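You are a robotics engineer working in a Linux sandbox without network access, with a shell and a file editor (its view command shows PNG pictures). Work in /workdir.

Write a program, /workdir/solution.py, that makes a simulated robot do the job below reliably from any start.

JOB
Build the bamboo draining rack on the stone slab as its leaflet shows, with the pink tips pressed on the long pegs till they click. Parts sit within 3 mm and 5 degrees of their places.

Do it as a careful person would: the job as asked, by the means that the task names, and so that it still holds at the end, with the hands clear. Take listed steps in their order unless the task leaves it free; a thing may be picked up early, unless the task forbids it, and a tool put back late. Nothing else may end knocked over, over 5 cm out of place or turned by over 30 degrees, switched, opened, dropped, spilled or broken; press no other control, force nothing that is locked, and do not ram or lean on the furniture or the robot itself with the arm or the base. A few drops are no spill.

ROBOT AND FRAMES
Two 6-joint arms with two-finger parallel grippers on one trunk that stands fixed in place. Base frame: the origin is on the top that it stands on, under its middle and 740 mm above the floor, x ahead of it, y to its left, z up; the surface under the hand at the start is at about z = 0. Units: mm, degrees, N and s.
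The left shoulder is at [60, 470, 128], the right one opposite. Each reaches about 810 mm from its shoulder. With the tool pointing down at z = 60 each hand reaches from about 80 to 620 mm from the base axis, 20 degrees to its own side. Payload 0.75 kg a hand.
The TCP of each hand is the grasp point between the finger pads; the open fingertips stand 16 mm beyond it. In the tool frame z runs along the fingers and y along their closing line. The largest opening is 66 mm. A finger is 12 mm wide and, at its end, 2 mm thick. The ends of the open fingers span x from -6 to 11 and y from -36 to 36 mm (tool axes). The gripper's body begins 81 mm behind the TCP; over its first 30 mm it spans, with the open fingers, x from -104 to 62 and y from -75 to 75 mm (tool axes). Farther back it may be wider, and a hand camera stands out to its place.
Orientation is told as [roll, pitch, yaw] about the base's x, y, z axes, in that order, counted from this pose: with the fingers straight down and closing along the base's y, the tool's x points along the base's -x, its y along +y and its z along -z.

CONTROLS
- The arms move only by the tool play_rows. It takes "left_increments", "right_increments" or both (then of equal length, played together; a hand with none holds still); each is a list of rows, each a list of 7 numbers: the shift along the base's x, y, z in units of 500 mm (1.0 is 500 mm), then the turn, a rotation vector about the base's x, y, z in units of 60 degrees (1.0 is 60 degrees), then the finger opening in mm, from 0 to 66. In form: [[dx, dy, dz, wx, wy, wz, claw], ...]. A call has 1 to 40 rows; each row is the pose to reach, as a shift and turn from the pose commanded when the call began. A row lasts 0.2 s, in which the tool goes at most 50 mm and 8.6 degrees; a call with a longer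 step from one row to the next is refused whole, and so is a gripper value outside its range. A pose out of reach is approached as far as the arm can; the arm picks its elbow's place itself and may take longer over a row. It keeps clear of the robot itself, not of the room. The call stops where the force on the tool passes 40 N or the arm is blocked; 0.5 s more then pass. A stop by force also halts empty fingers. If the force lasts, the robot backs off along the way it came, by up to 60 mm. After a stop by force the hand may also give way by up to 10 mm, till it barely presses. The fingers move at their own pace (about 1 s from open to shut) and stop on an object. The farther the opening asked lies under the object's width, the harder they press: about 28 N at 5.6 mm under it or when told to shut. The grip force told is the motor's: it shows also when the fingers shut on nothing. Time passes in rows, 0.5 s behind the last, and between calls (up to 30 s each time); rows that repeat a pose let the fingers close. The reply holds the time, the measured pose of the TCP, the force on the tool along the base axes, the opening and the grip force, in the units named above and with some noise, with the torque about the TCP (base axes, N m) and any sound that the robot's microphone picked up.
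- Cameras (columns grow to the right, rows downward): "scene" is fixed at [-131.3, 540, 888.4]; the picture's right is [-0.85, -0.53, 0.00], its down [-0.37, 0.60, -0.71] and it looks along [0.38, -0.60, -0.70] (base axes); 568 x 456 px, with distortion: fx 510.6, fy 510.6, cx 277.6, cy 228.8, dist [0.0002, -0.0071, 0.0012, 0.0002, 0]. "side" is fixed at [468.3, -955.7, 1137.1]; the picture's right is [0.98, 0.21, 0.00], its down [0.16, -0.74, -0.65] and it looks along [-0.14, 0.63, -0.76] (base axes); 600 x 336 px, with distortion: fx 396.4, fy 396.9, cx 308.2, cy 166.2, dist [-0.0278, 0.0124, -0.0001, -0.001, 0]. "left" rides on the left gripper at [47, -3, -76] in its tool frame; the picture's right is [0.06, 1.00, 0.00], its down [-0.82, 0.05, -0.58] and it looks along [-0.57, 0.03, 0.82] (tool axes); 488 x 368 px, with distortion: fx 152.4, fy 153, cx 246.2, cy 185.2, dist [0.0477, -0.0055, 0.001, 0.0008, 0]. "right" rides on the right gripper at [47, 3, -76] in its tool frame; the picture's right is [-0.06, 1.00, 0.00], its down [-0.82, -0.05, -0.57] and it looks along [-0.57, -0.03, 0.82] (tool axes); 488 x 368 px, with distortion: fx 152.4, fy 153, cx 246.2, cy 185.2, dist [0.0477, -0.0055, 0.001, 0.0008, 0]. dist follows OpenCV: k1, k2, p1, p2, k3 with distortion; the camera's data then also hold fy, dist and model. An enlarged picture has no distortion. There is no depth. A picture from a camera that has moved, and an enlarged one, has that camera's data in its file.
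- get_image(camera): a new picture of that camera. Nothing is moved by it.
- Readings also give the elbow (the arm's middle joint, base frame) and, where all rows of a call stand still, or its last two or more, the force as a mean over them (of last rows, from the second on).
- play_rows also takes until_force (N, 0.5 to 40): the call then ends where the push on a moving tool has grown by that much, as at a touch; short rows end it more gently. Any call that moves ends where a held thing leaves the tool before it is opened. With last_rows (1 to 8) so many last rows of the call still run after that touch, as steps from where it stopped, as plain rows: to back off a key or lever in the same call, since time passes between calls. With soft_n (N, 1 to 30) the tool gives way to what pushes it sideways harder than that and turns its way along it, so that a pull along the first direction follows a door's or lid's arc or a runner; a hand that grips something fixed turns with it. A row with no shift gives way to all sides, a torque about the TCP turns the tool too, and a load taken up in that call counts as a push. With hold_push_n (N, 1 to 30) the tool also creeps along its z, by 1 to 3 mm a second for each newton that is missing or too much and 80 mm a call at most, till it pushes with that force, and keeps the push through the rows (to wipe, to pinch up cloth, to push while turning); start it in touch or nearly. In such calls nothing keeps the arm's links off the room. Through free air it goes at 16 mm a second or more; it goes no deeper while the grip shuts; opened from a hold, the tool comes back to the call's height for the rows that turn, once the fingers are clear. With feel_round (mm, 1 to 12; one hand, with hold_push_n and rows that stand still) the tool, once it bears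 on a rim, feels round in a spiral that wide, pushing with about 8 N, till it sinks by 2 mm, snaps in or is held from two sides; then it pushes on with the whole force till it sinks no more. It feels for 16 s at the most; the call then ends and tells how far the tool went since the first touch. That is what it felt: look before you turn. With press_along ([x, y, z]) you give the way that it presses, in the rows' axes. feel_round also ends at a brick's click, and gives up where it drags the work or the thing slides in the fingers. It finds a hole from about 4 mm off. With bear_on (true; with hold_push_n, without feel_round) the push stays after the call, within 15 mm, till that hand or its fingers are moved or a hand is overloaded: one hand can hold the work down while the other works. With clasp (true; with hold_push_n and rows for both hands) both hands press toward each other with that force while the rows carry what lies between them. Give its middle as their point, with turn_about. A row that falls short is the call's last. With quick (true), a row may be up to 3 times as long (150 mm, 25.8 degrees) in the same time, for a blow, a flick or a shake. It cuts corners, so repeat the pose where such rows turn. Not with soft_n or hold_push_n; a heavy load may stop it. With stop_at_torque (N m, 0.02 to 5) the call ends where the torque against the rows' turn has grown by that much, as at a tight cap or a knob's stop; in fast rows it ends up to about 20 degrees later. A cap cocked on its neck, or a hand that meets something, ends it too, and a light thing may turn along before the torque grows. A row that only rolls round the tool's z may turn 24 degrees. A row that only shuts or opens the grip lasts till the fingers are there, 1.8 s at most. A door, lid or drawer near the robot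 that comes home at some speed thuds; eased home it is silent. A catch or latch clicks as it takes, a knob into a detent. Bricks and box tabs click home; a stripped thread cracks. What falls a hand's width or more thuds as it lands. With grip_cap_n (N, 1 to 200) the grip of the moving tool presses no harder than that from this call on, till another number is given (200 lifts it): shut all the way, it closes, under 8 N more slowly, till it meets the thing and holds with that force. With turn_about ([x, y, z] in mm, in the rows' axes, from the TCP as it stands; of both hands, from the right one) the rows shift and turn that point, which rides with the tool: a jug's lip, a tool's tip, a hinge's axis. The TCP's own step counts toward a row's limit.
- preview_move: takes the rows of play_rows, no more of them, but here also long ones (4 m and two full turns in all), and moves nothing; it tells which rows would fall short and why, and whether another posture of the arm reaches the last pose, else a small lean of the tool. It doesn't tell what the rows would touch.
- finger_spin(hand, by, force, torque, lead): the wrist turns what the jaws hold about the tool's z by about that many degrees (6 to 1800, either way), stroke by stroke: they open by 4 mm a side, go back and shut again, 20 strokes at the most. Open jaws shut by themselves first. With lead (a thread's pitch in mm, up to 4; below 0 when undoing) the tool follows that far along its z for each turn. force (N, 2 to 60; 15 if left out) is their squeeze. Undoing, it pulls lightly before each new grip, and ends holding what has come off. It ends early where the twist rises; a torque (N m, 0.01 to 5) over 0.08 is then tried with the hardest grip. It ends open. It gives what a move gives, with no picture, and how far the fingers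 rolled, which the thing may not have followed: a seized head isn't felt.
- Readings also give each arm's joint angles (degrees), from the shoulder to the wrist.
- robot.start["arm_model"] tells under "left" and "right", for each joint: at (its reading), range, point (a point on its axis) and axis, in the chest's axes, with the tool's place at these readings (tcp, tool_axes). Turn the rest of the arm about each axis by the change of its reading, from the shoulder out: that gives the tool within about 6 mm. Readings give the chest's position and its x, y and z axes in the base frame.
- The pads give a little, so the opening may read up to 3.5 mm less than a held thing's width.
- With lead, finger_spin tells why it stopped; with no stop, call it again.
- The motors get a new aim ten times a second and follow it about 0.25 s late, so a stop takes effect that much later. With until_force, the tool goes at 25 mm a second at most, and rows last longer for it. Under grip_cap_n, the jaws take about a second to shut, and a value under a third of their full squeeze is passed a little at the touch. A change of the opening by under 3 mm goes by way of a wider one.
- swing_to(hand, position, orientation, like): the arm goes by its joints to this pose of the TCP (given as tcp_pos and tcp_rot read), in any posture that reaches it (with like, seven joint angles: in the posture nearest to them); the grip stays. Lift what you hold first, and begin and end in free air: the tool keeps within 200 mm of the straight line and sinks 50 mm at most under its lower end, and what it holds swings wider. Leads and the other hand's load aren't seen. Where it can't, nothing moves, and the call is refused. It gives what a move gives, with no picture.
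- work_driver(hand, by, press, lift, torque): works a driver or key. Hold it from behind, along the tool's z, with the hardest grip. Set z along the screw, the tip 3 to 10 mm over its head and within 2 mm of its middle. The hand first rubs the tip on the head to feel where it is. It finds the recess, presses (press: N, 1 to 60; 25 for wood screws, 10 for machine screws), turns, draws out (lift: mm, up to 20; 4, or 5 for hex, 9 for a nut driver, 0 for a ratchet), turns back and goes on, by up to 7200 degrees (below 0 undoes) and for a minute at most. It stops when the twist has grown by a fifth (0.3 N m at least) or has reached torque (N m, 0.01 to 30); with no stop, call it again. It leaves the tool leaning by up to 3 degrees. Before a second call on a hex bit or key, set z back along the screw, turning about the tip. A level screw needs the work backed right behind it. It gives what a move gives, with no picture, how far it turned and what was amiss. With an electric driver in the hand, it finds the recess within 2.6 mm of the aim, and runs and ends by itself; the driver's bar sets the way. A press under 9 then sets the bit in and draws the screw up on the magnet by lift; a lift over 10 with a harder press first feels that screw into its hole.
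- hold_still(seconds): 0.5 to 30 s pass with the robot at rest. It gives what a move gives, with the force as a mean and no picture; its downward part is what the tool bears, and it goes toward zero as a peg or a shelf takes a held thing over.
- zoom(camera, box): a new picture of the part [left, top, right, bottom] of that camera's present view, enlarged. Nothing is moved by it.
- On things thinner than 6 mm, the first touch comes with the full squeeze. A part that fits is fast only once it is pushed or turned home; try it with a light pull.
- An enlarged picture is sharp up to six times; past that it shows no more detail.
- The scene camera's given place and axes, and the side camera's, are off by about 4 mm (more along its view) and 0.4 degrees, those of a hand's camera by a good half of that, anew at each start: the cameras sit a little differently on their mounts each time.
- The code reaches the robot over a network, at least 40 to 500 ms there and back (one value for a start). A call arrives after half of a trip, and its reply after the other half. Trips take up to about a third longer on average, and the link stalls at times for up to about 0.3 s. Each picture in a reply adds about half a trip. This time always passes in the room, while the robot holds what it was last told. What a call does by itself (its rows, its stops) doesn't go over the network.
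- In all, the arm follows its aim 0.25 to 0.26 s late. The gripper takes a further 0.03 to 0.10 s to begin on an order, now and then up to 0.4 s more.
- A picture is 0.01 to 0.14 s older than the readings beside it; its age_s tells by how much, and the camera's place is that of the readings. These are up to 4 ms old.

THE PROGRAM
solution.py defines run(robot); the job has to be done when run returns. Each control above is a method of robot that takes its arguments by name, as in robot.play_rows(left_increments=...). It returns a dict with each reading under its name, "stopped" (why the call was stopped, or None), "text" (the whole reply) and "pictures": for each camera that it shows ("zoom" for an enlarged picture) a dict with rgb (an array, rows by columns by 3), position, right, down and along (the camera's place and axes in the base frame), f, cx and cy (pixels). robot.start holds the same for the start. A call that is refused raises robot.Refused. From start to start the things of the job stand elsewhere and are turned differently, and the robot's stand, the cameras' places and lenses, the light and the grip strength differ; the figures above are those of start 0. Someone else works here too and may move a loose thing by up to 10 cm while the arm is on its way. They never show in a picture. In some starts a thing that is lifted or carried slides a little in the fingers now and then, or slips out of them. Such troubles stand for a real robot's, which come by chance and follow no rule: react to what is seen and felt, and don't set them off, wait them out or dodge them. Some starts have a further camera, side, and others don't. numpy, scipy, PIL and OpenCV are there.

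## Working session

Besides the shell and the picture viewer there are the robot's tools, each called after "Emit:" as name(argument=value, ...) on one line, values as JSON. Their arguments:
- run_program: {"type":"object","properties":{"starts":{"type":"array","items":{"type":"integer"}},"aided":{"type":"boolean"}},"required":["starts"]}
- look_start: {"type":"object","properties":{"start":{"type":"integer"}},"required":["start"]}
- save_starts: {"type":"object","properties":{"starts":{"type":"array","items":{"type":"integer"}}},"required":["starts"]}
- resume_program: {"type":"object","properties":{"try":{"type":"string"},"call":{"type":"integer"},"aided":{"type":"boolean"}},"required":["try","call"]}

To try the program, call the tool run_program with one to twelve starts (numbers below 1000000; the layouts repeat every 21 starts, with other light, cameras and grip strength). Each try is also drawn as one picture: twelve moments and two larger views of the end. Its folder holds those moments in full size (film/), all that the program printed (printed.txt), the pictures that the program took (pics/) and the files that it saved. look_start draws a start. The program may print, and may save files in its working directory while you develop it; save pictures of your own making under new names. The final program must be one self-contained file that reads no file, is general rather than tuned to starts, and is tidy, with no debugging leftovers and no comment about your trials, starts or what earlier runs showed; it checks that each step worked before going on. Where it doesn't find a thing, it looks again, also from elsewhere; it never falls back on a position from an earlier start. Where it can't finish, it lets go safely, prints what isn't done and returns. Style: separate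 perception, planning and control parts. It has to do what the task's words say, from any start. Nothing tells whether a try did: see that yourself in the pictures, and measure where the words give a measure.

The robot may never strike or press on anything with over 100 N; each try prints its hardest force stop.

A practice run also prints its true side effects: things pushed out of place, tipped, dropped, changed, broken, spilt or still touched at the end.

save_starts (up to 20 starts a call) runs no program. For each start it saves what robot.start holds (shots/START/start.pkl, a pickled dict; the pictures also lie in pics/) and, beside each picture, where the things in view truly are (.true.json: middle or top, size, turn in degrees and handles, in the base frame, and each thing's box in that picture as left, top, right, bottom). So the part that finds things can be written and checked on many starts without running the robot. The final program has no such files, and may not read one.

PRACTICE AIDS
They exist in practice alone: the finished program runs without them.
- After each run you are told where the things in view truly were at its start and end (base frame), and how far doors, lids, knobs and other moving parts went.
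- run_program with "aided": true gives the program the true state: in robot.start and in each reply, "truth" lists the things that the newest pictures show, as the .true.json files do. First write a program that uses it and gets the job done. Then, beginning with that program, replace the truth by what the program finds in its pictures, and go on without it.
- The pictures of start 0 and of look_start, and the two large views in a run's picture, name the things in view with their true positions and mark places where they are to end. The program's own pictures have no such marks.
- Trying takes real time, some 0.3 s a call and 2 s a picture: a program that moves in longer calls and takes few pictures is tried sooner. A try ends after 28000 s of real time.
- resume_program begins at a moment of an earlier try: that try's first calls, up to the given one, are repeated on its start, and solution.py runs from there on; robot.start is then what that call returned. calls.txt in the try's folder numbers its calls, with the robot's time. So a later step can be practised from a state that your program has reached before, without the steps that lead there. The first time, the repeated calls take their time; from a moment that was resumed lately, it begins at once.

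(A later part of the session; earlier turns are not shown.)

```bash
cd /workdir; cat src/20_edges.py src/40_belief.py
```

```text
# ======================================================================== perception: pictures

STEP_KINDS = unit(np.array([(1, 0, 0), (0.05, 0.97, 0.25), (0, 0.8, -0.6)], np.float32))
STEP_FLOORS = (0.016, 0.07, 0.045)


class Picture:
    """One picture with its lens and with the camera's pose as the robot tells it."""

    def __init__(self, data):
        self.rgb = np.ascontiguousarray(data["rgb"])
        self.size = np.array(self.rgb.shape[1::-1])
        self.focal = np.array([data["f"], data.get("fy", data["f"])])
        self.centre = np.array([data["cx"], data["cy"]])
        self.dist = np.array(data.get("dist", np.zeros(5)), float)
        axes = np.array([data["right"], data["down"], data["along"]], float).T
        self.told = pose(data["position"], Rotation.from_matrix(axes).as_matrix())
        self.smooth = cv2.GaussianBlur(self.rgb.astype(np.float32), (0, 0), 0.7)
        self.tones = tone(self.smooth)
        self.hidden = np.zeros(self.rgb.shape[:2], np.uint8)
        self.maps = {}

    def project(self, points):
        """Pixels of points given in the camera's axes; those far outside the view stay outside."""
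        ratio = points[..., :2] / np.maximum(points[..., 2:], 1e-3)
        x, y = ratio[..., 0], ratio[..., 1]
        k1, k2, p1, p2 = self.dist[:4]
        r2 = np.minimum(x * x + y * y, 5.0)
        gain, xy = 1 + k1 * r2 + k2 * r2 * r2, np.clip(x * y, -5, 5)
        bent = np.stack([x * gain + 2 * p1 * xy + p2 * (r2 + 2 * np.minimum(x * x, 5)),
                         y * gain + 2 * p2 * xy + p1 * (r2 + 2 * np.minimum(y * y, 5))], -1)
        return bent * self.focal + self.centre

    def rays(self, pixels):
        matrix = np.array([[self.focal[0], 0, self.centre[0]], [0, self.focal[1], self.centre[1]], [0, 0, 1]])
        ratio = cv2.undistortPoints(np.reshape(pixels, (-1, 1, 2)).astype(float), matrix, self.dist)[:, 0]
        return unit(np.c_[ratio, np.ones(len(ratio))])

    def slopes(self, points):
        """Pixels, and how they move with the points (n by 2 by 3)."""
        pixels = self.project(points)
        return pixels, np.stack([(self.project(points + step) - pixels) / 0.01 for step in np.eye(3) * 0.01], -1)

    def shows(self, pixels, border=2):
        inside = np.all((pixels >= border) & (pixels <= self.size - 1 - border), -1)
        index = np.clip(np.rint(pixels), 0, self.size - 1).astype(int)
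        return inside & (self.hidden[index[..., 1], index[..., 0]] == 0)

    def distances(self, hue, heading):
        """Pixels to the nearest step of one kind of tone that rises toward one of twelve headings."""
        if hue not in self.maps:
            level = self.tones @ STEP_KINDS[hue]
            rise = [cv2.Sobel(level, cv2.CV_32F, dx, 1 - dx) / 8 for dx in (1, 0)]
            size = np.hypot(*rise)
            ridge = size >= 0.75 * cv2.dilate(size, np.ones((3, 3), np.uint8))
            self.maps[hue] = np.where((size > STEP_FLOORS[hue]) & ridge, np.arctan2(rise[1], rise[0]), 99)
        if (hue, heading) not in self.maps:
            angle = self.maps[hue]
            step = (angle < 9) & (np.cos(angle - np.float32(heading * 30 * DEG)) > np.cos(27 * DEG))
            self.maps[hue, heading] = cv2.distanceTransform((~step).astype(np.uint8), cv2.DIST_L2, 3)
        return self.maps[hue, heading]

    @staticmethod
    def sample(image, pixels):
        return cv2.remap(image, pixels.astype(np.float32), None, cv2.INTER_LINEAR, borderMode=cv2.BORDER_REPLICATE)


def trace(placed, eye, rays):
    """Casts rays into a list of (shape, pose): distance, index of the thing hit, material and expected tone."""
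    depth = np.where(rays[:, 2] < -1e-6, -eye[2] / np.minimum(rays[:, 2], -1e-6), 1e5) + 5
    owner, material, upness = np.full(len(rays), -1), np.full(len(rays), TABLE), np.ones(len(rays))
    for index, (shape, frame) in enumerate(placed):
        origin, local = carry(inverse(frame), eye), rays @ frame[:3, :3] + 1e-12
        near = np.flatnonzero(shape.enter(shape.low, shape.high, origin, local)[0])
        if len(near):
            far, normal, stuff = shape.cast(origin, local[near])
            first = far < depth[near]
            hit = near[first]
            depth[hit], owner[hit], material[hit] = far[first], index, stuff[first]
            upness[hit] = normal[first] @ frame[2, :3]
    tones = TONES[material].copy()
    tones[:, 0] += 0.22 * (upness - 1)
    return depth, owner, material, tones


class Edges:
    """The edge points that a picture should show of some things, with the change of tone across each."""

    def __init__(self, picture, camera, placed, wanted, spacing=5.0):
        self.picture = picture
        to_camera, eye = inverse(camera), camera[:3, 3]
        parts = [np.zeros((0, 11))]
        for index in wanted:
            shape, frame = placed[index]
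            local, along, ridge = shape.edges(carry(inverse(frame), eye))
            seen, tangent = carry(to_camera @ frame, local), along @ (to_camera @ frame)[:3, :3].T
            pixels = picture.project(seen)
            step = picture.project(seen + tangent * shape.STEP) - pixels
            share = np.linalg.norm(step, axis=1) / spacing
            keep = picture.shows(pixels, 3) & (seen[:, 2] > 20) & (shape.rank < share)
            length = shape.STEP / np.clip(share, 0.01, 1)
            parts.append(np.c_[np.full(len(local), index), seen, pixels, unit(step), shape.fillet, length, ridge][keep])
        rows = np.vstack(parts)
        owner, seen, tangent, fillet = rows[:, 0].astype(int), rows[:, 1:4], rows[:, 6:8], rows[:, 8]
        normal, slopes = np.c_[-tangent[:, 1], tangent[:, 0]], picture.slopes(seen)[1]
        across = np.einsum("ni,nij->nj", normal, slopes)
        scale, distance = np.linalg.norm(across, axis=1), np.linalg.norm(seen, axis=1)
        gap = np.maximum(0.6, 1.1 / scale) + 0.42 * fillet
        aside = gap[:, None] * unit(across)
        rays = unit(np.vstack([seen - aside, seen + aside])) @ camera[:3, :3].T
        depth, hit, material, tones = (a.reshape(2, len(rows), *a.shape[1:]) for a in trace(placed, eye, rays))
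        clear, own = depth > distance - 1 - 2 * gap, (hit == owner) & (depth < distance + 25)
        change = tones[1] - tones[0]
        contrast = np.linalg.norm(change, axis=1)
        outline = material[0] != material[1]
        keep = (np.any(clear, 0) & np.any(own, 0) & np.all(clear | own, 0) & (contrast > 0.12)
                & np.where(outline, rows[:, 10] == 0, np.isin(material[0], (BAMBOO, WHITE, PINK)))
                & np.all(material != STEEL, 0))
        self.owner, self.pixels, self.scale = owner[keep], rows[keep, 4:6], scale[keep]
        self.normal, self.tangent = normal[keep], tangent[keep]
        self.contrast, self.change = contrast[keep], unit(change[keep])
        self.points = carry(camera, seen[keep])
        self.slopes = slopes[keep] @ camera[:3, :3].T
        self.noise = np.hypot(0.3, scale * (0.12 + fillet * np.where(outline, 0.08, 0.3)))[keep]
        self.share = np.minimum(rows[keep, 9] / 8, 1)

    def __len__(self):
        return len(self.owner)

    def motion(self):
        """How each point's pixel moves with a small motion of its thing (n by 2 by 6)."""
        return np.concatenate([self.slopes, np.cross(self.points[:, None], self.slopes)], 2)

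    def nearness(self, rows, pixels, width):
        """How well trial pixels (trials by points by 2) of the given points lie on steps of their kind."""
        likeness = self.change[rows] @ STEP_KINDS.T
        hue = np.argmax(np.abs(likeness) * (1, 1.3, 1.2), 1)
        rise = self.normal[rows] * np.sign(likeness[np.arange(len(hue)), hue])[:, None]
        heading = np.rint(np.arctan2(rise[:, 1], rise[:, 0]) / (30 * DEG)).astype(int) % 12
        x, y = (np.clip(pixels[..., i] + 0.5, 0, self.picture.size[i] - 1).astype(int) for i in (0, 1))
        far = np.empty(x.shape, np.float32)
        for kind in set(zip(hue, heading)):
            same = (hue == kind[0]) & (heading == kind[1])
            far[:, same] = self.picture.distances(*kind)[y[:, same], x[:, same]]
        shown = (self.picture.hidden[y, x] == 0) & (x > 0) & (y > 0)
        shown &= (x < self.picture.size[0] - 1) & (y < self.picture.size[1] - 1)
        return np.where(shown, 1 / (1 + (np.minimum(far, 999) / width) ** 2), 0.3)

    def search(self, reach):
        """Looks across each point for steps of the expected kind: their offsets and strengths, best four."""
        offsets = np.arange(-reach - 2, reach + 2.1, 0.5)
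        line = self.pixels[:, None] + offsets[:, None] * self.normal[:, None]
        tones, colours = (sum(Picture.sample(image, line + s * self.tangent[:, None]) for s in (-1.2, 0, 1.2)) / 3
                          for image in (self.picture.tones, self.picture.smooth))
        level = np.einsum("nkc,nc->nk", tones, self.change)
        strength = (level[:, 6:] - level[:, :-6]) / self.contrast[:, None]
        peak = (strength[:, 1:-1] >= strength[:, :-2]) & (strength[:, 1:-1] > strength[:, 2:])
        strength = np.where(peak & self.picture.shows(line[:, 4:-4]), strength[:, 1:-1], 0)
        best = np.argsort(-strength, 1)[:, :4]
        row, at = np.arange(len(self))[:, None], best + 4
        step = colours[row, at + 4] - colours[row, at - 4]
        window = np.einsum("nmkc,nmc->nmk", colours[row[..., None], at[..., None] + np.arange(-4, 5)], step)
        rise = np.maximum(np.diff(window, axis=-1), 0) ** 2 + 1e-9
        fine = (rise * np.arange(-3.5, 4)).sum(-1) / rise.sum(-1)
        strength = strength[row, best]
        return offsets[at] + 0.5 * fine, np.where(strength > 0.22, np.minimum(strength, 0.8), 0)


# ======================================================================== perception: the filter

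class Node:
    """Something with an uncertain pose on its parent, or in the base frame if it has none."""

    size = 6

    def __init__(self, value, parent=None):
        self.value, self.parent, self.span = value, parent, None

    def pose(self):
        return self.value if self.parent is None else self.parent.pose() @ self.value

    def shifted(self, value, change):
        return value @ from_twist(change)

    def jacobian(self, count):
        result = np.zeros((6, count)) if self.parent is None else self.parent.jacobian(count)
        result[:, self.span] = adjoint(self.pose())
        return result


class Thing(Node):
    def __init__(self, kind, value, parent=None):
        super().__init__(value, parent)
        self.kind, self.shape = kind, SHAPES[kind]
        self.built = False


class Linkage(Node):
    """An arm's true tool pose from its read one, by the errors of its stand, its joints' zeros and their sag."""

    size = 15
    SIGMA = np.r_[spread(1.0, 0.15), np.array([0.4, 0.8, 0.8, 1.5, 1.5, 2.5, 0.06, 0.15, 0.25]) * DEG]

    def __init__(self, chain, read):
        super().__init__(np.r_[np.zeros(14), 0.45 * DEG])
        self.chain = chain
        self.stand_at(chain.joints(read))

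    def stand_at(self, q):
        self.q, self.effect = q, self.effect_at(q)

    def effect_at(self, q):
        return np.c_[np.eye(6), np.diag(self.chain.weights(q))[:, (1, 2, 4)]]

    def stand(self):
        foot = pose(self.chain.shoulder)
        return foot @ from_twist(self.value[:6]) @ inverse(foot)

    def pose(self):
        return self.stand() @ self.chain.tool(self.q + self.effect @ self.value[6:])

    def tool_at(self, q):
        return self.stand() @ self.chain.tool(q + self.effect_at(q) @ self.value[6:])

    def joints_for(self, tool):
        """The joint readings at which the tool truly has this pose."""
        q = self.chain.joints(inverse(self.stand()) @ tool)
        return q - self.effect_at(q) @ self.value[6:]

    def shifted(self, value, change):
        return value + change

    def jacobian(self, count):
        result = np.zeros((6, count))
        result[:, self.span] = np.c_[adjoint(pose(self.chain.shoulder)), self.chain.twists(self.q) @ self.effect]
        return result


class Belief:
    """All uncertain poses with their joint covariance, corrected by the edges seen in pictures."""

    def __init__(self):
        self.nodes, self.things, self.cov = [], [], np.zeros((0, 0))
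        self.random = np.random.default_rng(0)

    def add(self, node, sigma):
        start = len(self.cov)
        node.span = slice(start, start + node.size)
        self.cov = np.pad(self.cov, (0, node.size))
        self.cov[node.span, node.span] = np.diag(np.square(sigma))
        self.nodes.append(node)
        if isinstance(node, Thing):
            self.things.append(node)
        return node

    def remove(self, thing):
        keep = np.r_[:thing.span.start, thing.span.stop:len(self.cov)]
        self.cov = self.cov[np.ix_(keep, keep)]
        self.nodes.remove(thing)
        self.things.remove(thing)
        for node in self.nodes:
            if node.span.start > thing.span.start:
                node.span = slice(node.span.start - thing.size, node.span.stop - thing.size)

    def loosen(self, node, sigma, about=None):
        """Adds doubt to a pose; sigma is in the node's own axes or in those of the frame `about`."""
        change = np.eye(6) if about is None else adjoint(inverse(node.pose()) @ about)
        self.cov[node.span, node.span] += change @ np.diag(np.square(sigma)) @ change.T

    def fade(self, node, share, sigma):
        """Lets a small, changing error keep only a share of its value and take up new doubt."""
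        node.value = from_twist(share * to_twist(node.value))
        self.cov[node.span, :] *= share
        self.cov[:, node.span] *= share
        self.loosen(node, np.sqrt(1 - share ** 2) * sigma)

    def put(self, node, parent, value, sigma, about=None):
        """Gives a node a new parent and pose, and forgets what was known of the old one."""
        node.parent, node.value = parent, value
        self.cov[node.span, :] = self.cov[:, node.span] = 0
        self.loosen(node, sigma, about)

    def doubt(self, node, other, frame):
        """Standard deviations of one node's pose against another's, in the axes of a frame."""
        rows = adjoint(inverse(frame)) @ (node.jacobian(len(self.cov)) - other.jacobian(len(self.cov)))
        return np.sqrt(np.abs(np.diag(rows @ self.cov @ rows.T)))

    def snapshot(self):
        return [(node, node.parent, node.value) for node in self.nodes], self.cov.copy()

    def restore(self, snapshot):
        for node, parent, value in snapshot[0]:
            node.parent, node.value = parent, value
        self.cov = snapshot[1].copy()

    def shift(self, snapshot, change):
        for node, _, value in snapshot[0]:
            node.value = node.shifted(value, change[node.span])

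    def measure(self, rows, misses, sigma):
        """A linear measurement: rows times the change of the state should equal the misses."""
        gain = self.cov @ rows.T @ np.linalg.inv(rows @ self.cov @ rows.T + np.diag(np.square(sigma)))
        self.shift(self.snapshot(), gain @ misses)
        self.cov = self.cov - gain @ rows @ self.cov

    def tie(self, thing, camera, shift, angle):
        """Notes that a thing lies about where the camera is believed to see it, wherever the camera truly is."""
        where = thing.pose()[:3, 3]
        motion = adjoint(pose(-where)) @ (thing.jacobian(len(self.cov)) - camera.jacobian(len(self.cov)))
        across = np.linalg.svd((where - camera.pose()[:3, 3])[None])[2][1:]
        self.measure(np.vstack([across @ motion[:3], motion[5]]), np.zeros(3), (shift, shift, angle * DEG))

    def edges(self, picture, camera, wanted):
        placed = [(thing.shape, thing.pose()) for thing in self.things]
        indices = [self.things.index(thing) for thing in wanted]
        edges = Edges(picture, camera.pose(), placed, indices)
        slot = np.zeros(len(placed), int)
        slot[indices] = np.arange(len(indices))
        edges.slot = slot[edges.owner]
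        return edges

    def relative(self, camera, wanted, edges):
        """Rows for the things' motions against the camera, and the pixels' motions by those."""
        count = len(self.cov)
        links = np.vstack([thing.jacobian(count) for thing in wanted]) - np.tile(camera.jacobian(count), (len(wanted), 1))
        motion = np.zeros((len(edges), 2, len(wanted), 6))
        motion[np.arange(len(edges)), :, edges.slot] = edges.motion()
        return links, motion.reshape(len(edges), 2, -1)

    def coarse(self, edges, links, motion):
        """Searches the likely range of the state for the change that lays the edges on the picture's."""
        rows = self.random.permutation(len(edges))[:260]
        moves = motion[rows].reshape(2 * len(rows), -1) @ links
        gain = self.cov @ moves.T
        power, modes = np.linalg.eigh(moves @ gain)
        reach = np.sqrt(np.maximum(power[::-1][:8], 1e-9) / len(rows))
        count = max(1, np.count_nonzero(reach > 1.2))
        modes, reach = modes[:, ::-1][:, :count], reach[:count]
        moves = (modes * reach * np.sqrt(len(rows))).astype(np.float32)
        normal = edges.normal[rows]
        weight = 1 / (0.15 + np.mean((normal @ normal.T) ** 8, 1))
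        trials = self.random.normal(size=(int(np.clip(12 * reach[0] * reach[min(1, count - 1)], 200, 1500)), count)) * 1.3
        trials[0] = 0
        widths = np.geomspace(max(reach[0] / 3, 2), 1.2, 6)
        for width in widths:
            pixels = edges.pixels[rows].astype(np.float32) + (trials.astype(np.float32) @ moves.T).reshape(len(trials), -1, 2)
            score = edges.nearness(rows, pixels, width) @ weight / weight.sum() - 0.004 * np.sum(trials ** 2, 1)
            best = trials[np.argsort(-score)[:20]]
            jitter = self.random.normal(size=(260, count)) * np.minimum(0.7 * width / reach, 0.7)
            trials = np.vstack([best, np.repeat(best, 13, 0) + jitter * self.random.uniform(0.3, 1.3, (260, 1))])
        return gain @ (modes @ (best[0] / (reach * np.sqrt(len(rows)))))

    def fit(self, picture, camera, wanted):
        """Corrects the state by one picture; returns the last edges and which of them were met."""
        prior, change, window = self.snapshot(), np.zeros(len(self.cov)), None
        for stage in range(4):
            edges = self.edges(picture, camera, wanted)
            if len(edges) < 6:
                self.restore(prior)
                return edges, np.zeros(len(edges), bool)
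            links, motion = self.relative(camera, wanted, edges)
            rows = np.einsum("ni,nij->nj", edges.normal, motion)
            gain = self.cov @ links.T
            inner = links @ gain
            doubt = np.sqrt(np.abs(np.sum(rows @ inner * rows, 1)))
            if stage == 0 and np.percentile(doubt, 80) > 2.5:
                change = self.coarse(edges, links, motion)
                self.shift(prior, change)
                continue
            window = 4.0 if window is None else 1.5
            offsets, strengths = edges.search(3 * window)
            base = rows @ (links @ change)
            moved, index = np.zeros(len(edges)), np.arange(len(edges))
            for step in range(4):
                gate = np.hypot(np.minimum(doubt, window * 0.55 ** step), 1.8 * edges.noise)
                merit = strengths / (1 + ((offsets - moved[:, None]) / gate[:, None]) ** 2) ** 2
                pick = merit.argmax(1)
                miss = offsets[index, pick]
                weight = merit[index, pick] / 0.8 * edges.share / (edges.noise ** 2 + 0.1 * gate ** 2)
                information = rows.T @ (rows * weight[:, None])
                solver = np.linalg.inv(np.eye(len(inner)) + information @ inner)
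                change = gain @ (solver @ (rows.T @ (weight * (miss + base))))
                moved = rows @ (links @ change) - base
            self.shift(prior, change)
            if window < 2 and np.percentile(np.abs(moved), 90) < 0.8:
                break
        self.cov = self.cov - gain @ solver @ information @ gain.T
        self.cov = (self.cov + self.cov.T) / 2
        met = np.any((strengths > 0) & (np.abs(offsets - moved[:, None]) < 0.4 + 2.2 * edges.noise[:, None]), 1)
        return edges, met

    @staticmethod
    def support(edges, met, slot):
        """The share of a thing's edges that were met, in the worst direction of the picture."""
        own = edges.slot == slot
        normal = edges.normal[own]
        whole = normal.T @ normal + 2 * np.eye(2)
        part = normal[met[own]].T @ normal[met[own]] + 2 * np.mean(met[own]) * np.eye(2)
        return float(np.min(np.linalg.eigvals(np.linalg.solve(whole, part)).real))

    def observe(self, picture, camera, wanted):
        """Fits a picture, leaving out things that aren't where believed; returns each one's support."""
        prior, result = self.snapshot(), {}
        while wanted:
            edges, met = self.fit(picture, camera, wanted)
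            counts = np.bincount(edges.slot, minlength=len(wanted))
            found = {thing: self.support(edges, met, i) for i, thing in enumerate(wanted) if counts[i] >= 8}
            result.update(found)
            amiss = [thing for thing, value in found.items() if value < 0.3]
            if found and not amiss:
                break
            self.restore(prior)
            wanted = [thing for thing in found if thing not in amiss]
        return result
```

```bash
cd /workdir; cat src/50_eyes.py src/55_find.py
```

```text
# ======================================================================== perception: cameras

# A finger's outline as its hand's camera sees it, in tool axes, with y counted from the pad.
FINGER = np.array([(-27.3, 7.2, -56.7), (-1.1, -0.25, 14.6), (9.1, -0.1, 15.15), (19.4, 28.8, -42.2),
                   (24.5, 31.5, -42.5), (23.5, 32.5, -49), (21.3, 32, -54.6), (19, 28, -59.7), (5, 52, -75),
                   (-18, 52, -84), (-18, 6, -75)])
FINGERTIP_X, FINGERTIP_Z, WIDE_OPEN = 4.0, 15.2, 66.0


def finger_outline(opening, side):
    return FINGER * (1, side, 1) + (0, side * opening / 2, 0)


class Eye:
    """A camera that stands fixed in the room."""

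    def __init__(self, robot, belief, name, parent=None):
        self.robot, self.belief, self.name = robot, belief, name
        self.wide = Picture(robot.start["pictures"][name])
        self.node = self.mount(parent)

    def mount(self, parent):
        return self.belief.add(Node(self.wide.told), spread((3, 3, 6), 0.4))

    def stance(self):
        """What it takes, besides the calibration, to tell later where the camera is now."""
        return None

    def camera_at(self, stance):
        return self.node.pose()

    def stand_at(self, stance):
        pass

    @contextmanager
    def back_at(self, stance):
        """Lets a picture be fitted that was taken with the camera elsewhere."""
        now = self.stance()
        self.stand_at(stance)
        yield
        self.stand_at(now)

    def pixels(self, points):
        seen = carry(inverse(self.node.pose()), points)
        return self.wide.project(seen[seen[:, 2] > 10])

    def box_round(self, points, most):
        """The part of the view that holds the points, enlarged by no more than `most`; None for all of it."""
        pixels, size = self.pixels(points), self.wide.size
        if not len(pixels):
            return None
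        low, high = np.clip(pixels.min(0) - 6, 0, size), np.clip(pixels.max(0) + 6, 0, size)
        half = size / 2 * max(np.max((high - low) / size), 1 / most)
        if half[0] > 0.42 * size[0]:
            return None
        middle = np.clip((low + high) / 2, half, size - half)
        return [int(round(v)) for v in np.r_[middle - half, middle + half]]

    def shot(self, box=None):
        if box is None:
            return Picture(self.robot.get_image(camera=self.name)["pictures"][self.name])
        return Picture(self.robot.zoom(camera=self.name, box=box)["pictures"]["zoom"])

    def observe(self, picture, things):
        return self.belief.observe(picture, self.node, list(things))


class HandEye(Eye):
    """The camera on a gripper, with the filter's nodes for that arm's true pose."""

    SLACK = spread(0.35, 0.08)

    def __init__(self, robot, belief, name, chain, read):
        self.linkage = belief.add(Linkage(chain, read), Linkage.SIGMA)
        self.hand = belief.add(Node(np.eye(4), self.linkage), self.SLACK)
        self.read, self.opening, self.readings = read, robot.start[name + "_grip_width"], 1
        super().__init__(robot, belief, name, self.hand)

    def mount(self, parent):
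        self.told = inverse(self.read) @ self.wide.told
        return self.belief.add(Node(self.told, parent), spread((1.3, 1.3, 3.5), 0.3))

    def stance(self):
        return self.linkage.q

    def camera_at(self, stance):
        return self.linkage.tool_at(stance) @ self.hand.value @ self.node.value

    def stand_at(self, q):
        """The farther the hand went, the more its unmodelled error has changed."""
        way = to_twist(inverse(self.linkage.chain.tool(self.linkage.q)) @ self.linkage.chain.tool(q))
        self.belief.fade(self.hand, np.exp(-np.linalg.norm(way * (1, 1, 1, 150, 150, 150)) / 150), self.SLACK)
        self.linkage.stand_at(q)

    def follow(self, read, opening):
        self.read, self.opening = read, opening
        self.stand_at(self.linkage.chain.joints(read))

    def shot(self, box=None):
        picture = super().shot(box)
        self.readings += 1
        drift = to_twist(inverse(self.read @ self.told) @ picture.told)
        self.told = self.told @ from_twist(np.clip(drift, -spread(0.4, 0.15), spread(0.4, 0.15)) / self.readings)
        self.linkage.stand_at(self.linkage.chain.joints(picture.told @ inverse(self.told)))
        self.hide_fingers(picture)
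        return picture

    def hide_fingers(self, picture):
        to_camera, steps = inverse(self.node.value), np.linspace(0, 1, 4, endpoint=False)[:, None, None]
        for side in (-1, 1):
            corners = finger_outline(self.opening, side)
            outline = (corners + steps * (np.roll(corners, -1, 0) - corners)).transpose(1, 0, 2).reshape(-1, 3)
            pixels = np.clip(picture.project(carry(to_camera, outline)), -9000, 9000)
            cv2.fillPoly(picture.hidden, [np.rint(pixels).astype(np.int32)], 1)
        picture.hidden[max(0, int(picture.centre[1] + 0.95 * picture.focal[1])):] = 1
        margin = 2 * int(1.5 + picture.focal[0] / 130) + 1
        picture.hidden = cv2.dilate(picture.hidden, np.ones((margin, margin), np.uint8))

    def fingertip_edges(self, picture, side):
        """Points on a fingertip's outline in camera axes, their pixels and outward normals."""
        corners = carry(inverse(self.node.value), finger_outline(WIDE_OPEN, side))
        points, normals = [], []
        for first, shares in enumerate((np.linspace(0.65, 0.98, 12), np.linspace(0.15, 0.85, 6), np.linspace(0.05, 0.5, 12))):
            points.append(corners[first] + shares[:, None] * (corners[first + 1] - corners[first]))
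            along = unit(np.diff(picture.project(points[-1][[0, -1]]), axis=0))[0]
            normals.append(np.tile(side * np.array([along[1], -along[0]]), (len(shares), 1)))
        return np.vstack(points), np.vstack(normals)

    def calibrate(self):
        """Corrects the camera's mount by the outlines of the wide open fingertips; True if they were made out."""
        corners = np.vstack([finger_outline(WIDE_OPEN, side)[1:3] for side in (-1, 1)])
        picture = self.shot(self.box_round(carry(self.hand.pose(), corners * (3, 1.4, 1)), 3))
        level, rows, misses = picture.tones[..., 0].copy(), [], []
        shifts = np.mgrid[-22:23, -22:23].reshape(2, -1).T
        across = np.arange(-3, 3.1, 0.25)
        for side in (-1, 1):
            points, normals = self.fingertip_edges(picture, side)
            pixels, slopes = picture.slopes(points)
            outer, inner = (Picture.sample(level, pixels + shifts[:, None] + s * normals) for s in (1.5, -1.5))
            shift = shifts[np.argmax(np.minimum(outer - inner, 0.3).sum(1))]
            line = (pixels + shift)[:, None] + across[:, None] * normals[:, None]
            rise = np.diff(Picture.sample(picture.smooth.mean(2), line), axis=1)
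            weight = np.maximum(rise, 0) ** 2 + 1e-9
            clear = (rise.sum(1) > 35) & np.all((pixels + shift > 4) & (pixels + shift < picture.size - 5), 1)
            if min(part.sum() for part in np.split(clear, (12, 18))) < 3:
                return False
            slope = np.einsum("ni,nij->nj", normals, slopes)
            rows.append(-np.c_[slope, np.cross(points, slope)][clear])
            misses.append((normals @ shift + weight @ (across[1:] - 0.125) / weight.sum(1))[clear])
        rows, misses = np.vstack(rows), np.concatenate(misses)
        rest = misses - rows @ np.linalg.lstsq(rows, misses, rcond=None)[0]
        if np.percentile(np.abs(rest), 80) > 0.6:
            return False
        full = np.zeros((len(rows), len(self.belief.cov)))
        full[:, self.node.span] = rows
        self.belief.measure(full, misses, np.hypot(1.5, 5 * rest))
        return True



# ======================================================================== perception: finding things

CELL, CORNER, CELLS = 3.0, np.array([-240.0, -780.0]), (360, 522)
LEAFLET_SLOPE = 1.5
GRID = np.moveaxis(np.mgrid[:CELLS[0], :CELLS[1]], 0, -1) * CELL + CORNER


def cells_of(points):
    index = np.clip(np.rint((points[..., :2] - CORNER) / CELL).astype(int), 0, np.array(CELLS) - 1)
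    return index[..., 0], index[..., 1]


def ramp(value, start, end):
    return np.clip((value - start) / (end - start), 0, 1)


def disc(radius):
    return cv2.getStructuringElement(cv2.MORPH_ELLIPSE, (2 * int(radius) + 1,) * 2)


def box_points(low, high, step):
    """Points on the faces of a box."""
    axes = [np.linspace(a, b, int(np.ceil((b - a) / step)) + 1) for a, b in zip(low, high)]
    grid = np.stack(np.meshgrid(*axes), -1).reshape(-1, 3)
    return grid[np.any(((grid == low) | (grid == high)) & (np.array(high) > low), 1)]


def column(x, y, radius, low, high):
    angles = np.arange(12) * 30 * DEG
    return np.array([(x + radius * np.cos(a), y + radius * np.sin(a), z) for a in angles for z in (low, high)])


def solids_of(thing):
    """A thing as convex pieces, each given by its corners in the base frame."""
    pieces = [box_points(low, high, 1e3) for low, high in thing.shape.boxes]
    pieces += [column(x, y, max(r0, r1), z0, z1) for x, y, r0, z0, r1, z1, _ in thing.shape.cones]
    return [carry(thing.pose(), piece) for piece in pieces]


class View:
    """A picture kept with its eye, and sorted into materials by its hues against the table's."""

    def __init__(self, eye, picture, table=None):
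        self.eye, self.picture, self.stance = eye, picture, eye.stance()
        self.table = self.table_tone() if table is None else table
        level, warm, green = np.moveaxis(picture.tones - self.table, -1, 0)
        plain = ramp(np.abs(green), 0.07, 0.04)
        self.level = np.where(warm < 0.25, level, np.nan)
        self.materials = {
            TABLE: ramp(np.abs(warm), 0.065, 0.045) * plain * ramp(level, -0.4, -0.3),
            STONE: ramp(np.abs(warm), 0.12, 0.07) * plain * ramp(level, -0.6, -0.45),
            BAMBOO: ramp(warm, 0.25, 0.45) * ramp(warm, 1.25, 1.1) * ramp(green, -0.03, 0.02) * ramp(green, 0.35, 0.25),
            PINK: ramp(warm, 0.08, 0.18) * ramp(warm, 0.75, 0.6) * ramp(green + 0.15 * warm, -0.005, -0.04) * ramp(level, -0.5, -0.35),
            WHITE: ramp(warm, 0.035, 0.075) * ramp(warm, 0.35, 0.25) * plain * ramp(level, -0.6, -0.45),
            GREEN: ramp(level, -0.12, -0.24) * ramp(green - 0.15 * warm, 0.02, 0.06) * ramp(np.abs(warm), 0.3, 0.15)}

    def table_tone(self):
        """The table is the coolest of the large, light surfaces."""
        picture = self.picture
        spots = np.mgrid[0:560:8, -480:480:8, 0:1].reshape(3, -1).T
        pixels, shown = self.pixels(spots)
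        pixels = np.rint(pixels[shown]).astype(int)
        tones = picture.tones[pixels[:, 1], pixels[:, 0]] if shown.sum() > 60 else picture.tones[picture.hidden == 0]
        tones = tones[tones[:, 0] > np.percentile(tones[:, 0], 70) - 0.3]
        return np.median(tones[np.abs(tones[:, 1] - np.percentile(tones[:, 1], 30)) < 0.03], 0)

    def camera(self):
        return self.eye.camera_at(self.stance)

    def pixels(self, points):
        seen = carry(inverse(self.camera()), points)
        pixels = self.picture.project(seen)
        return pixels, self.picture.shows(pixels) & (seen[..., 2] > 10)

    def layer(self, image, height):
        """An image laid on a level plane over the grid; NaN where it shows that plane badly or not at all."""
        points = np.dstack([GRID, np.full(CELLS, height)])
        pixels, shown = self.pixels(points)
        sight = self.camera()[:3, 3] - points
        distance = np.linalg.norm(sight, axis=-1)
        shown &= (sight[..., 2] > 0.45 * distance) & (distance < 4.2 * self.picture.focal[0])
        return np.where(shown, Picture.sample(image.astype(np.float32), pixels), np.nan)

    def silhouettes(self, things):
        """Where known things are in the picture: the distance to their far side, and where their material shows."""
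        camera, depth = self.camera(), np.zeros(self.picture.hidden.shape, np.float32)
        borne_out = np.zeros(depth.shape, np.uint8)
        for thing in things:
            own = np.zeros_like(depth)
            for solid in solids_of(thing):
                seen = carry(inverse(camera), solid)
                if seen[:, 2].min() > 10:
                    outline = np.rint(np.clip(self.picture.project(seen), -3000, 3000)).astype(np.int32)
                    cv2.fillConvexPoly(own, cv2.convexHull(outline), float(np.linalg.norm(seen, axis=1).max() + 20))
            borne_out |= (own > 0) & (self.materials[thing.shape.material] > 0.4)
            depth = np.maximum(depth, own)
        return cv2.dilate(depth, disc(4)), cv2.dilate(borne_out, disc(4))

    def agreement(self, things, thing):
        """The share of a thing's pixels that have its material, and how like its expected shading they are."""
        camera, picture = self.camera(), self.picture
        corners = self.pixels(carry(thing.pose(), box_points(thing.shape.low, thing.shape.high, 40)))[0]
        low, high = np.clip(corners.min(0), 0, picture.size - 1), np.clip(corners.max(0), 0, picture.size - 1)
        step = max(1, np.sqrt(np.prod(high - low) / 5000))
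        pixels = np.rint(np.mgrid[low[0]:high[0] + 0.1:step, low[1]:high[1] + 0.1:step].reshape(2, -1).T).astype(int)
        rays = picture.rays(pixels) @ camera[:3, :3].T
        _, owner, _, tones = trace([(other.shape, other.pose()) for other in things], camera[:3, 3], rays)
        own = (owner == things.index(thing)) & picture.shows(pixels)
        if own.sum() < 12:
            return None
        x, y = pixels[own].T
        expected, actual = (level - level.mean() for level in (tones[own, 0], picture.tones[y, x, 0]))
        return self.materials[thing.shape.material][y, x].mean(), float(unit(expected) @ unit(actual))


def known_mean(values, axis, default):
    """The mean of the values that aren't NaN, and their share."""
    known = np.isfinite(values)
    count = known.sum(axis)
    return np.where(count > 0, np.where(known, values, 0).sum(axis) / np.maximum(count, 1), default), known.mean(axis)


def fused(views, pick, height):
    return known_mean(np.array([view.layer(pick(view), height) for view in views]), 0, np.nan)[0]


def peaks(scores, spots, least, apart, most=8):
    """Indices of the best scores, no two of whose spots lie close together."""
    found = []
    for index in np.argsort(-scores)[:2000]:
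        if scores[index] < least or len(found) == most:
            break
        if all(np.linalg.norm(spots[index] - spots[other]) > apart for other in found):
            found.append(index)
    return found


def patch(xs, ys):
    return np.array([(x, y) for x in xs for y in ys], float)


def sweep(layer, spots, groups, step):
    """For each yaw in steps of degrees, the layer's values at each group of points laid on each spot."""
    flat_layer, origin = np.pad(layer, 60, constant_values=np.nan).astype(np.float32), np.array(cells_of(spots)).T + 60
    for yaw in np.arange(0, 180, step) * DEG:
        offsets = [np.rint(group @ turn(UP * yaw)[:2, :2].T / CELL).astype(int) @ (flat_layer.shape[1], 1) for group in groups]
        yield yaw, [flat_layer.ravel()[(origin @ (flat_layer.shape[1], 1))[:, None] + offset] for offset in offsets]


def best_poses(results, spots, least, apart):
    yaws, scores = (np.array(values) for values in zip(*results))
    return [flat(*spots[i], 0, yaws[scores[:, i].argmax()]) for i in peaks(scores.max(0), spots, least, apart)]


def find_blocks(views, region, material, length, width, height, hole=0.0):
    """Likely poses of a block of one material."""
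    def shade(view):
        return np.where(view.materials[BAMBOO] > 0.3, np.nan, view.materials[GREEN]) if material == GREEN else view.materials[material]

    layer = fused(views, shade, 0.7 * height)
    near = cv2.dilate((layer > 0.6).astype(np.uint8), disc(hole / CELL + 2 * (hole > 0))) > 0
    spots = GRID[::2, ::2][(near & region)[::2, ::2]]
    if not len(spots):
        return []
    along, across = np.linspace(-1, 1, 13) * (length / 2 - 7), np.linspace(-1, 1, 2 + 2 * (width > 30)) * max(width / 2 - 7, 2)
    inner, gap = patch(along, across), 6 + 0.35 * height
    groups = [inner[np.linalg.norm(inner, axis=1) >= hole + 3 * (hole > 0)]]
    groups += [patch(side * (length / 2 + gap + np.array([0, 4])), across) for side in (-1, 1)]
    groups += [patch(along, [side * (width / 2 + gap)]) for side in (-1, 1)] + [patch((-7, 7), (-7, 7))]
    results = []
    for yaw, values in sweep(layer, spots, groups, 3 if length > 200 else 5):
        inside, seen = known_mean(values[0], 1, 0)
        outside = [known_mean(group, 1, 0.3 if material == GREEN else 1)[0] for group in values[1:]]
        spill = 0.5 * np.maximum(outside[0], outside[1]) + 0.25 * (outside[2] + outside[3]) + 0.4 * outside[4] * (hole > 0)
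        results.append((yaw, inside - spill - 0.8 * np.maximum((0.6 if material == GREEN else 0.95) - seen, 0)))
    return best_poses(results, spots, 0.55, 22)


def find_slabs(views, region):
    """Likely poses of a rectangle that is darker than the table all round."""
    layer = fused(views, lambda view: view.level, SLAB_TOP)
    stony = cv2.blur(np.nan_to_num(fused(views, lambda view: view.materials[STONE], SLAB_TOP), nan=0.7), (41, 41))
    spots = GRID[::3, ::3][((stony > 0.45) & region & np.isfinite(layer))[::3, ::3]]
    if not len(spots):
        return []
    groups = [group for side in (-1, 1) for gap in (-9, 14)
              for group in (patch(np.linspace(-140, 140, 7), [side * (80 + gap)]), patch([side * (160 + gap)], np.linspace(-60, 60, 4)))]
    results = []
    for yaw, values in sweep(layer, spots, groups, 5):
        steps = [values[i + 2] - values[i] for i in (0, 1, 4, 5)]
        sides = np.array([np.nan_to_num(np.where(step > 0.42, 0, np.clip(step / 0.1, -1, 1)), nan=0.3).mean(1) for step in steps])
        results.append((yaw, 0.6 * sides.mean(0) + 0.4 * sides.min(0)))
    return best_poses(results, spots, 0.4, 40)[:3]


def smoothed(layer, radius):
    kernel = disc(radius / CELL).astype(np.float32)
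    return cv2.filter2D(np.nan_to_num(layer).astype(np.float32), -1, kernel / kernel.sum())


def find_tips(views, region):
    layer = fused(views, lambda view: view.materials[PINK], TIP_HEIGHT / 2)
    scores = (1.4 * smoothed(layer, 7) - 1.5 * smoothed(layer, 27))[region]
    return [flat(*GRID[region][i]) for i in peaks(scores, GRID[region], 0.45, 15)]


def find_cups(views, region):
    layers = [fused(views, lambda view: view.materials[WHITE], height) for height in (15, 55, 100)]
    inner = np.array([smoothed(layer, CUP_RADIUS - 2) for layer in layers])
    outer = np.array([smoothed(layer, 2.5 * CUP_RADIUS) for layer in layers])
    scores = (0.5 * (inner.min(0) + inner.mean(0)) - 0.8 * outer.mean(0))[region]
    return [flat(*GRID[region][i]) for i in peaks(scores, GRID[region], 0.15, 25, 6)]


def find(kind, views, region):
    """Likely poses, best first, of a kind of thing that stands on the table within a region of the grid."""
    if kind in ("slab", "tip", "cup"):
        return {"slab": find_slabs, "tip": find_tips, "cup": find_cups}[kind](views, region)
    shape = SHAPES[kind]
    length, width, _ = shape.high - shape.low
    return find_blocks(views, region, shape.material, length, width, shape.boxes[:, 1, 2].max(), 22.4 * (kind == "plate"))


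def carve(views, things):
    """The height of what is neither table nor a known thing: space that no view sees through."""
    levels = np.r_[8:100:12, 110:290:20]
    points = np.stack(np.broadcast_arrays(*np.moveaxis(GRID[1::3, 1::3, None], -1, 0), levels), -1).reshape(-1, len(levels), 3)
    free, blocked = np.zeros(points.shape[:2], bool), np.zeros(points.shape[:2], bool)
    for view in views:
        depth, borne_out = view.silhouettes(things)
        bare = cv2.medianBlur((view.materials[TABLE] > 0.5).astype(np.uint8), 3)
        bare = cv2.erode(cv2.morphologyEx(borne_out | bare, cv2.MORPH_OPEN, disc(4)), disc(1))
        pixels, shown = view.pixels(points)
        x, y = np.moveaxis(np.clip(np.rint(pixels), 0, view.picture.size - 1).astype(int), -1, 0)
        behind = (depth[y, x] > 0) & (np.linalg.norm(points - view.camera()[:3, 3], axis=-1) > depth[y, x])
        free |= shown & (bare[y, x] > 0) & ~behind
        blocked |= shown & (bare[y, x] == 0) & (depth[y, x] == 0)
    standing = np.logical_and.accumulate(blocked & ~free, axis=1).sum(1)
    heights = np.r_[0, levels + np.gradient(levels) / 2][standing].reshape(CELLS[0] // 3, -1)
    return lean_leaflets(np.kron(heights, np.ones((3, 3))), views)


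def lean_leaflets(heights, views):
    """Views from the front can't see through the space over a sheet that leans back; this clears it."""
    paper = smoothed(fused(views, lambda view: view.materials[WHITE], 10), 75) > 0.3
    solid = cv2.morphologyEx((heights > 0).astype(np.uint8), cv2.MORPH_CLOSE, np.ones((1, 13), np.uint8))
    solid &= cv2.dilate(paper.astype(np.uint8), disc(45 / CELL))
    sheet = cv2.morphologyEx(solid, cv2.MORPH_OPEN, np.ones((25, 45), np.uint8))
    sheet = (cv2.dilate(sheet, np.ones((13, 7), np.uint8)) & solid) > 0
    count = np.cumsum(sheet, 0)
    behind = (count - np.maximum.accumulate(np.where(sheet, 0, count), 0)) * CELL
    return np.where(sheet, np.minimum(10 + LEAFLET_SLOPE * behind, 260), heights).astype(np.float32)
```

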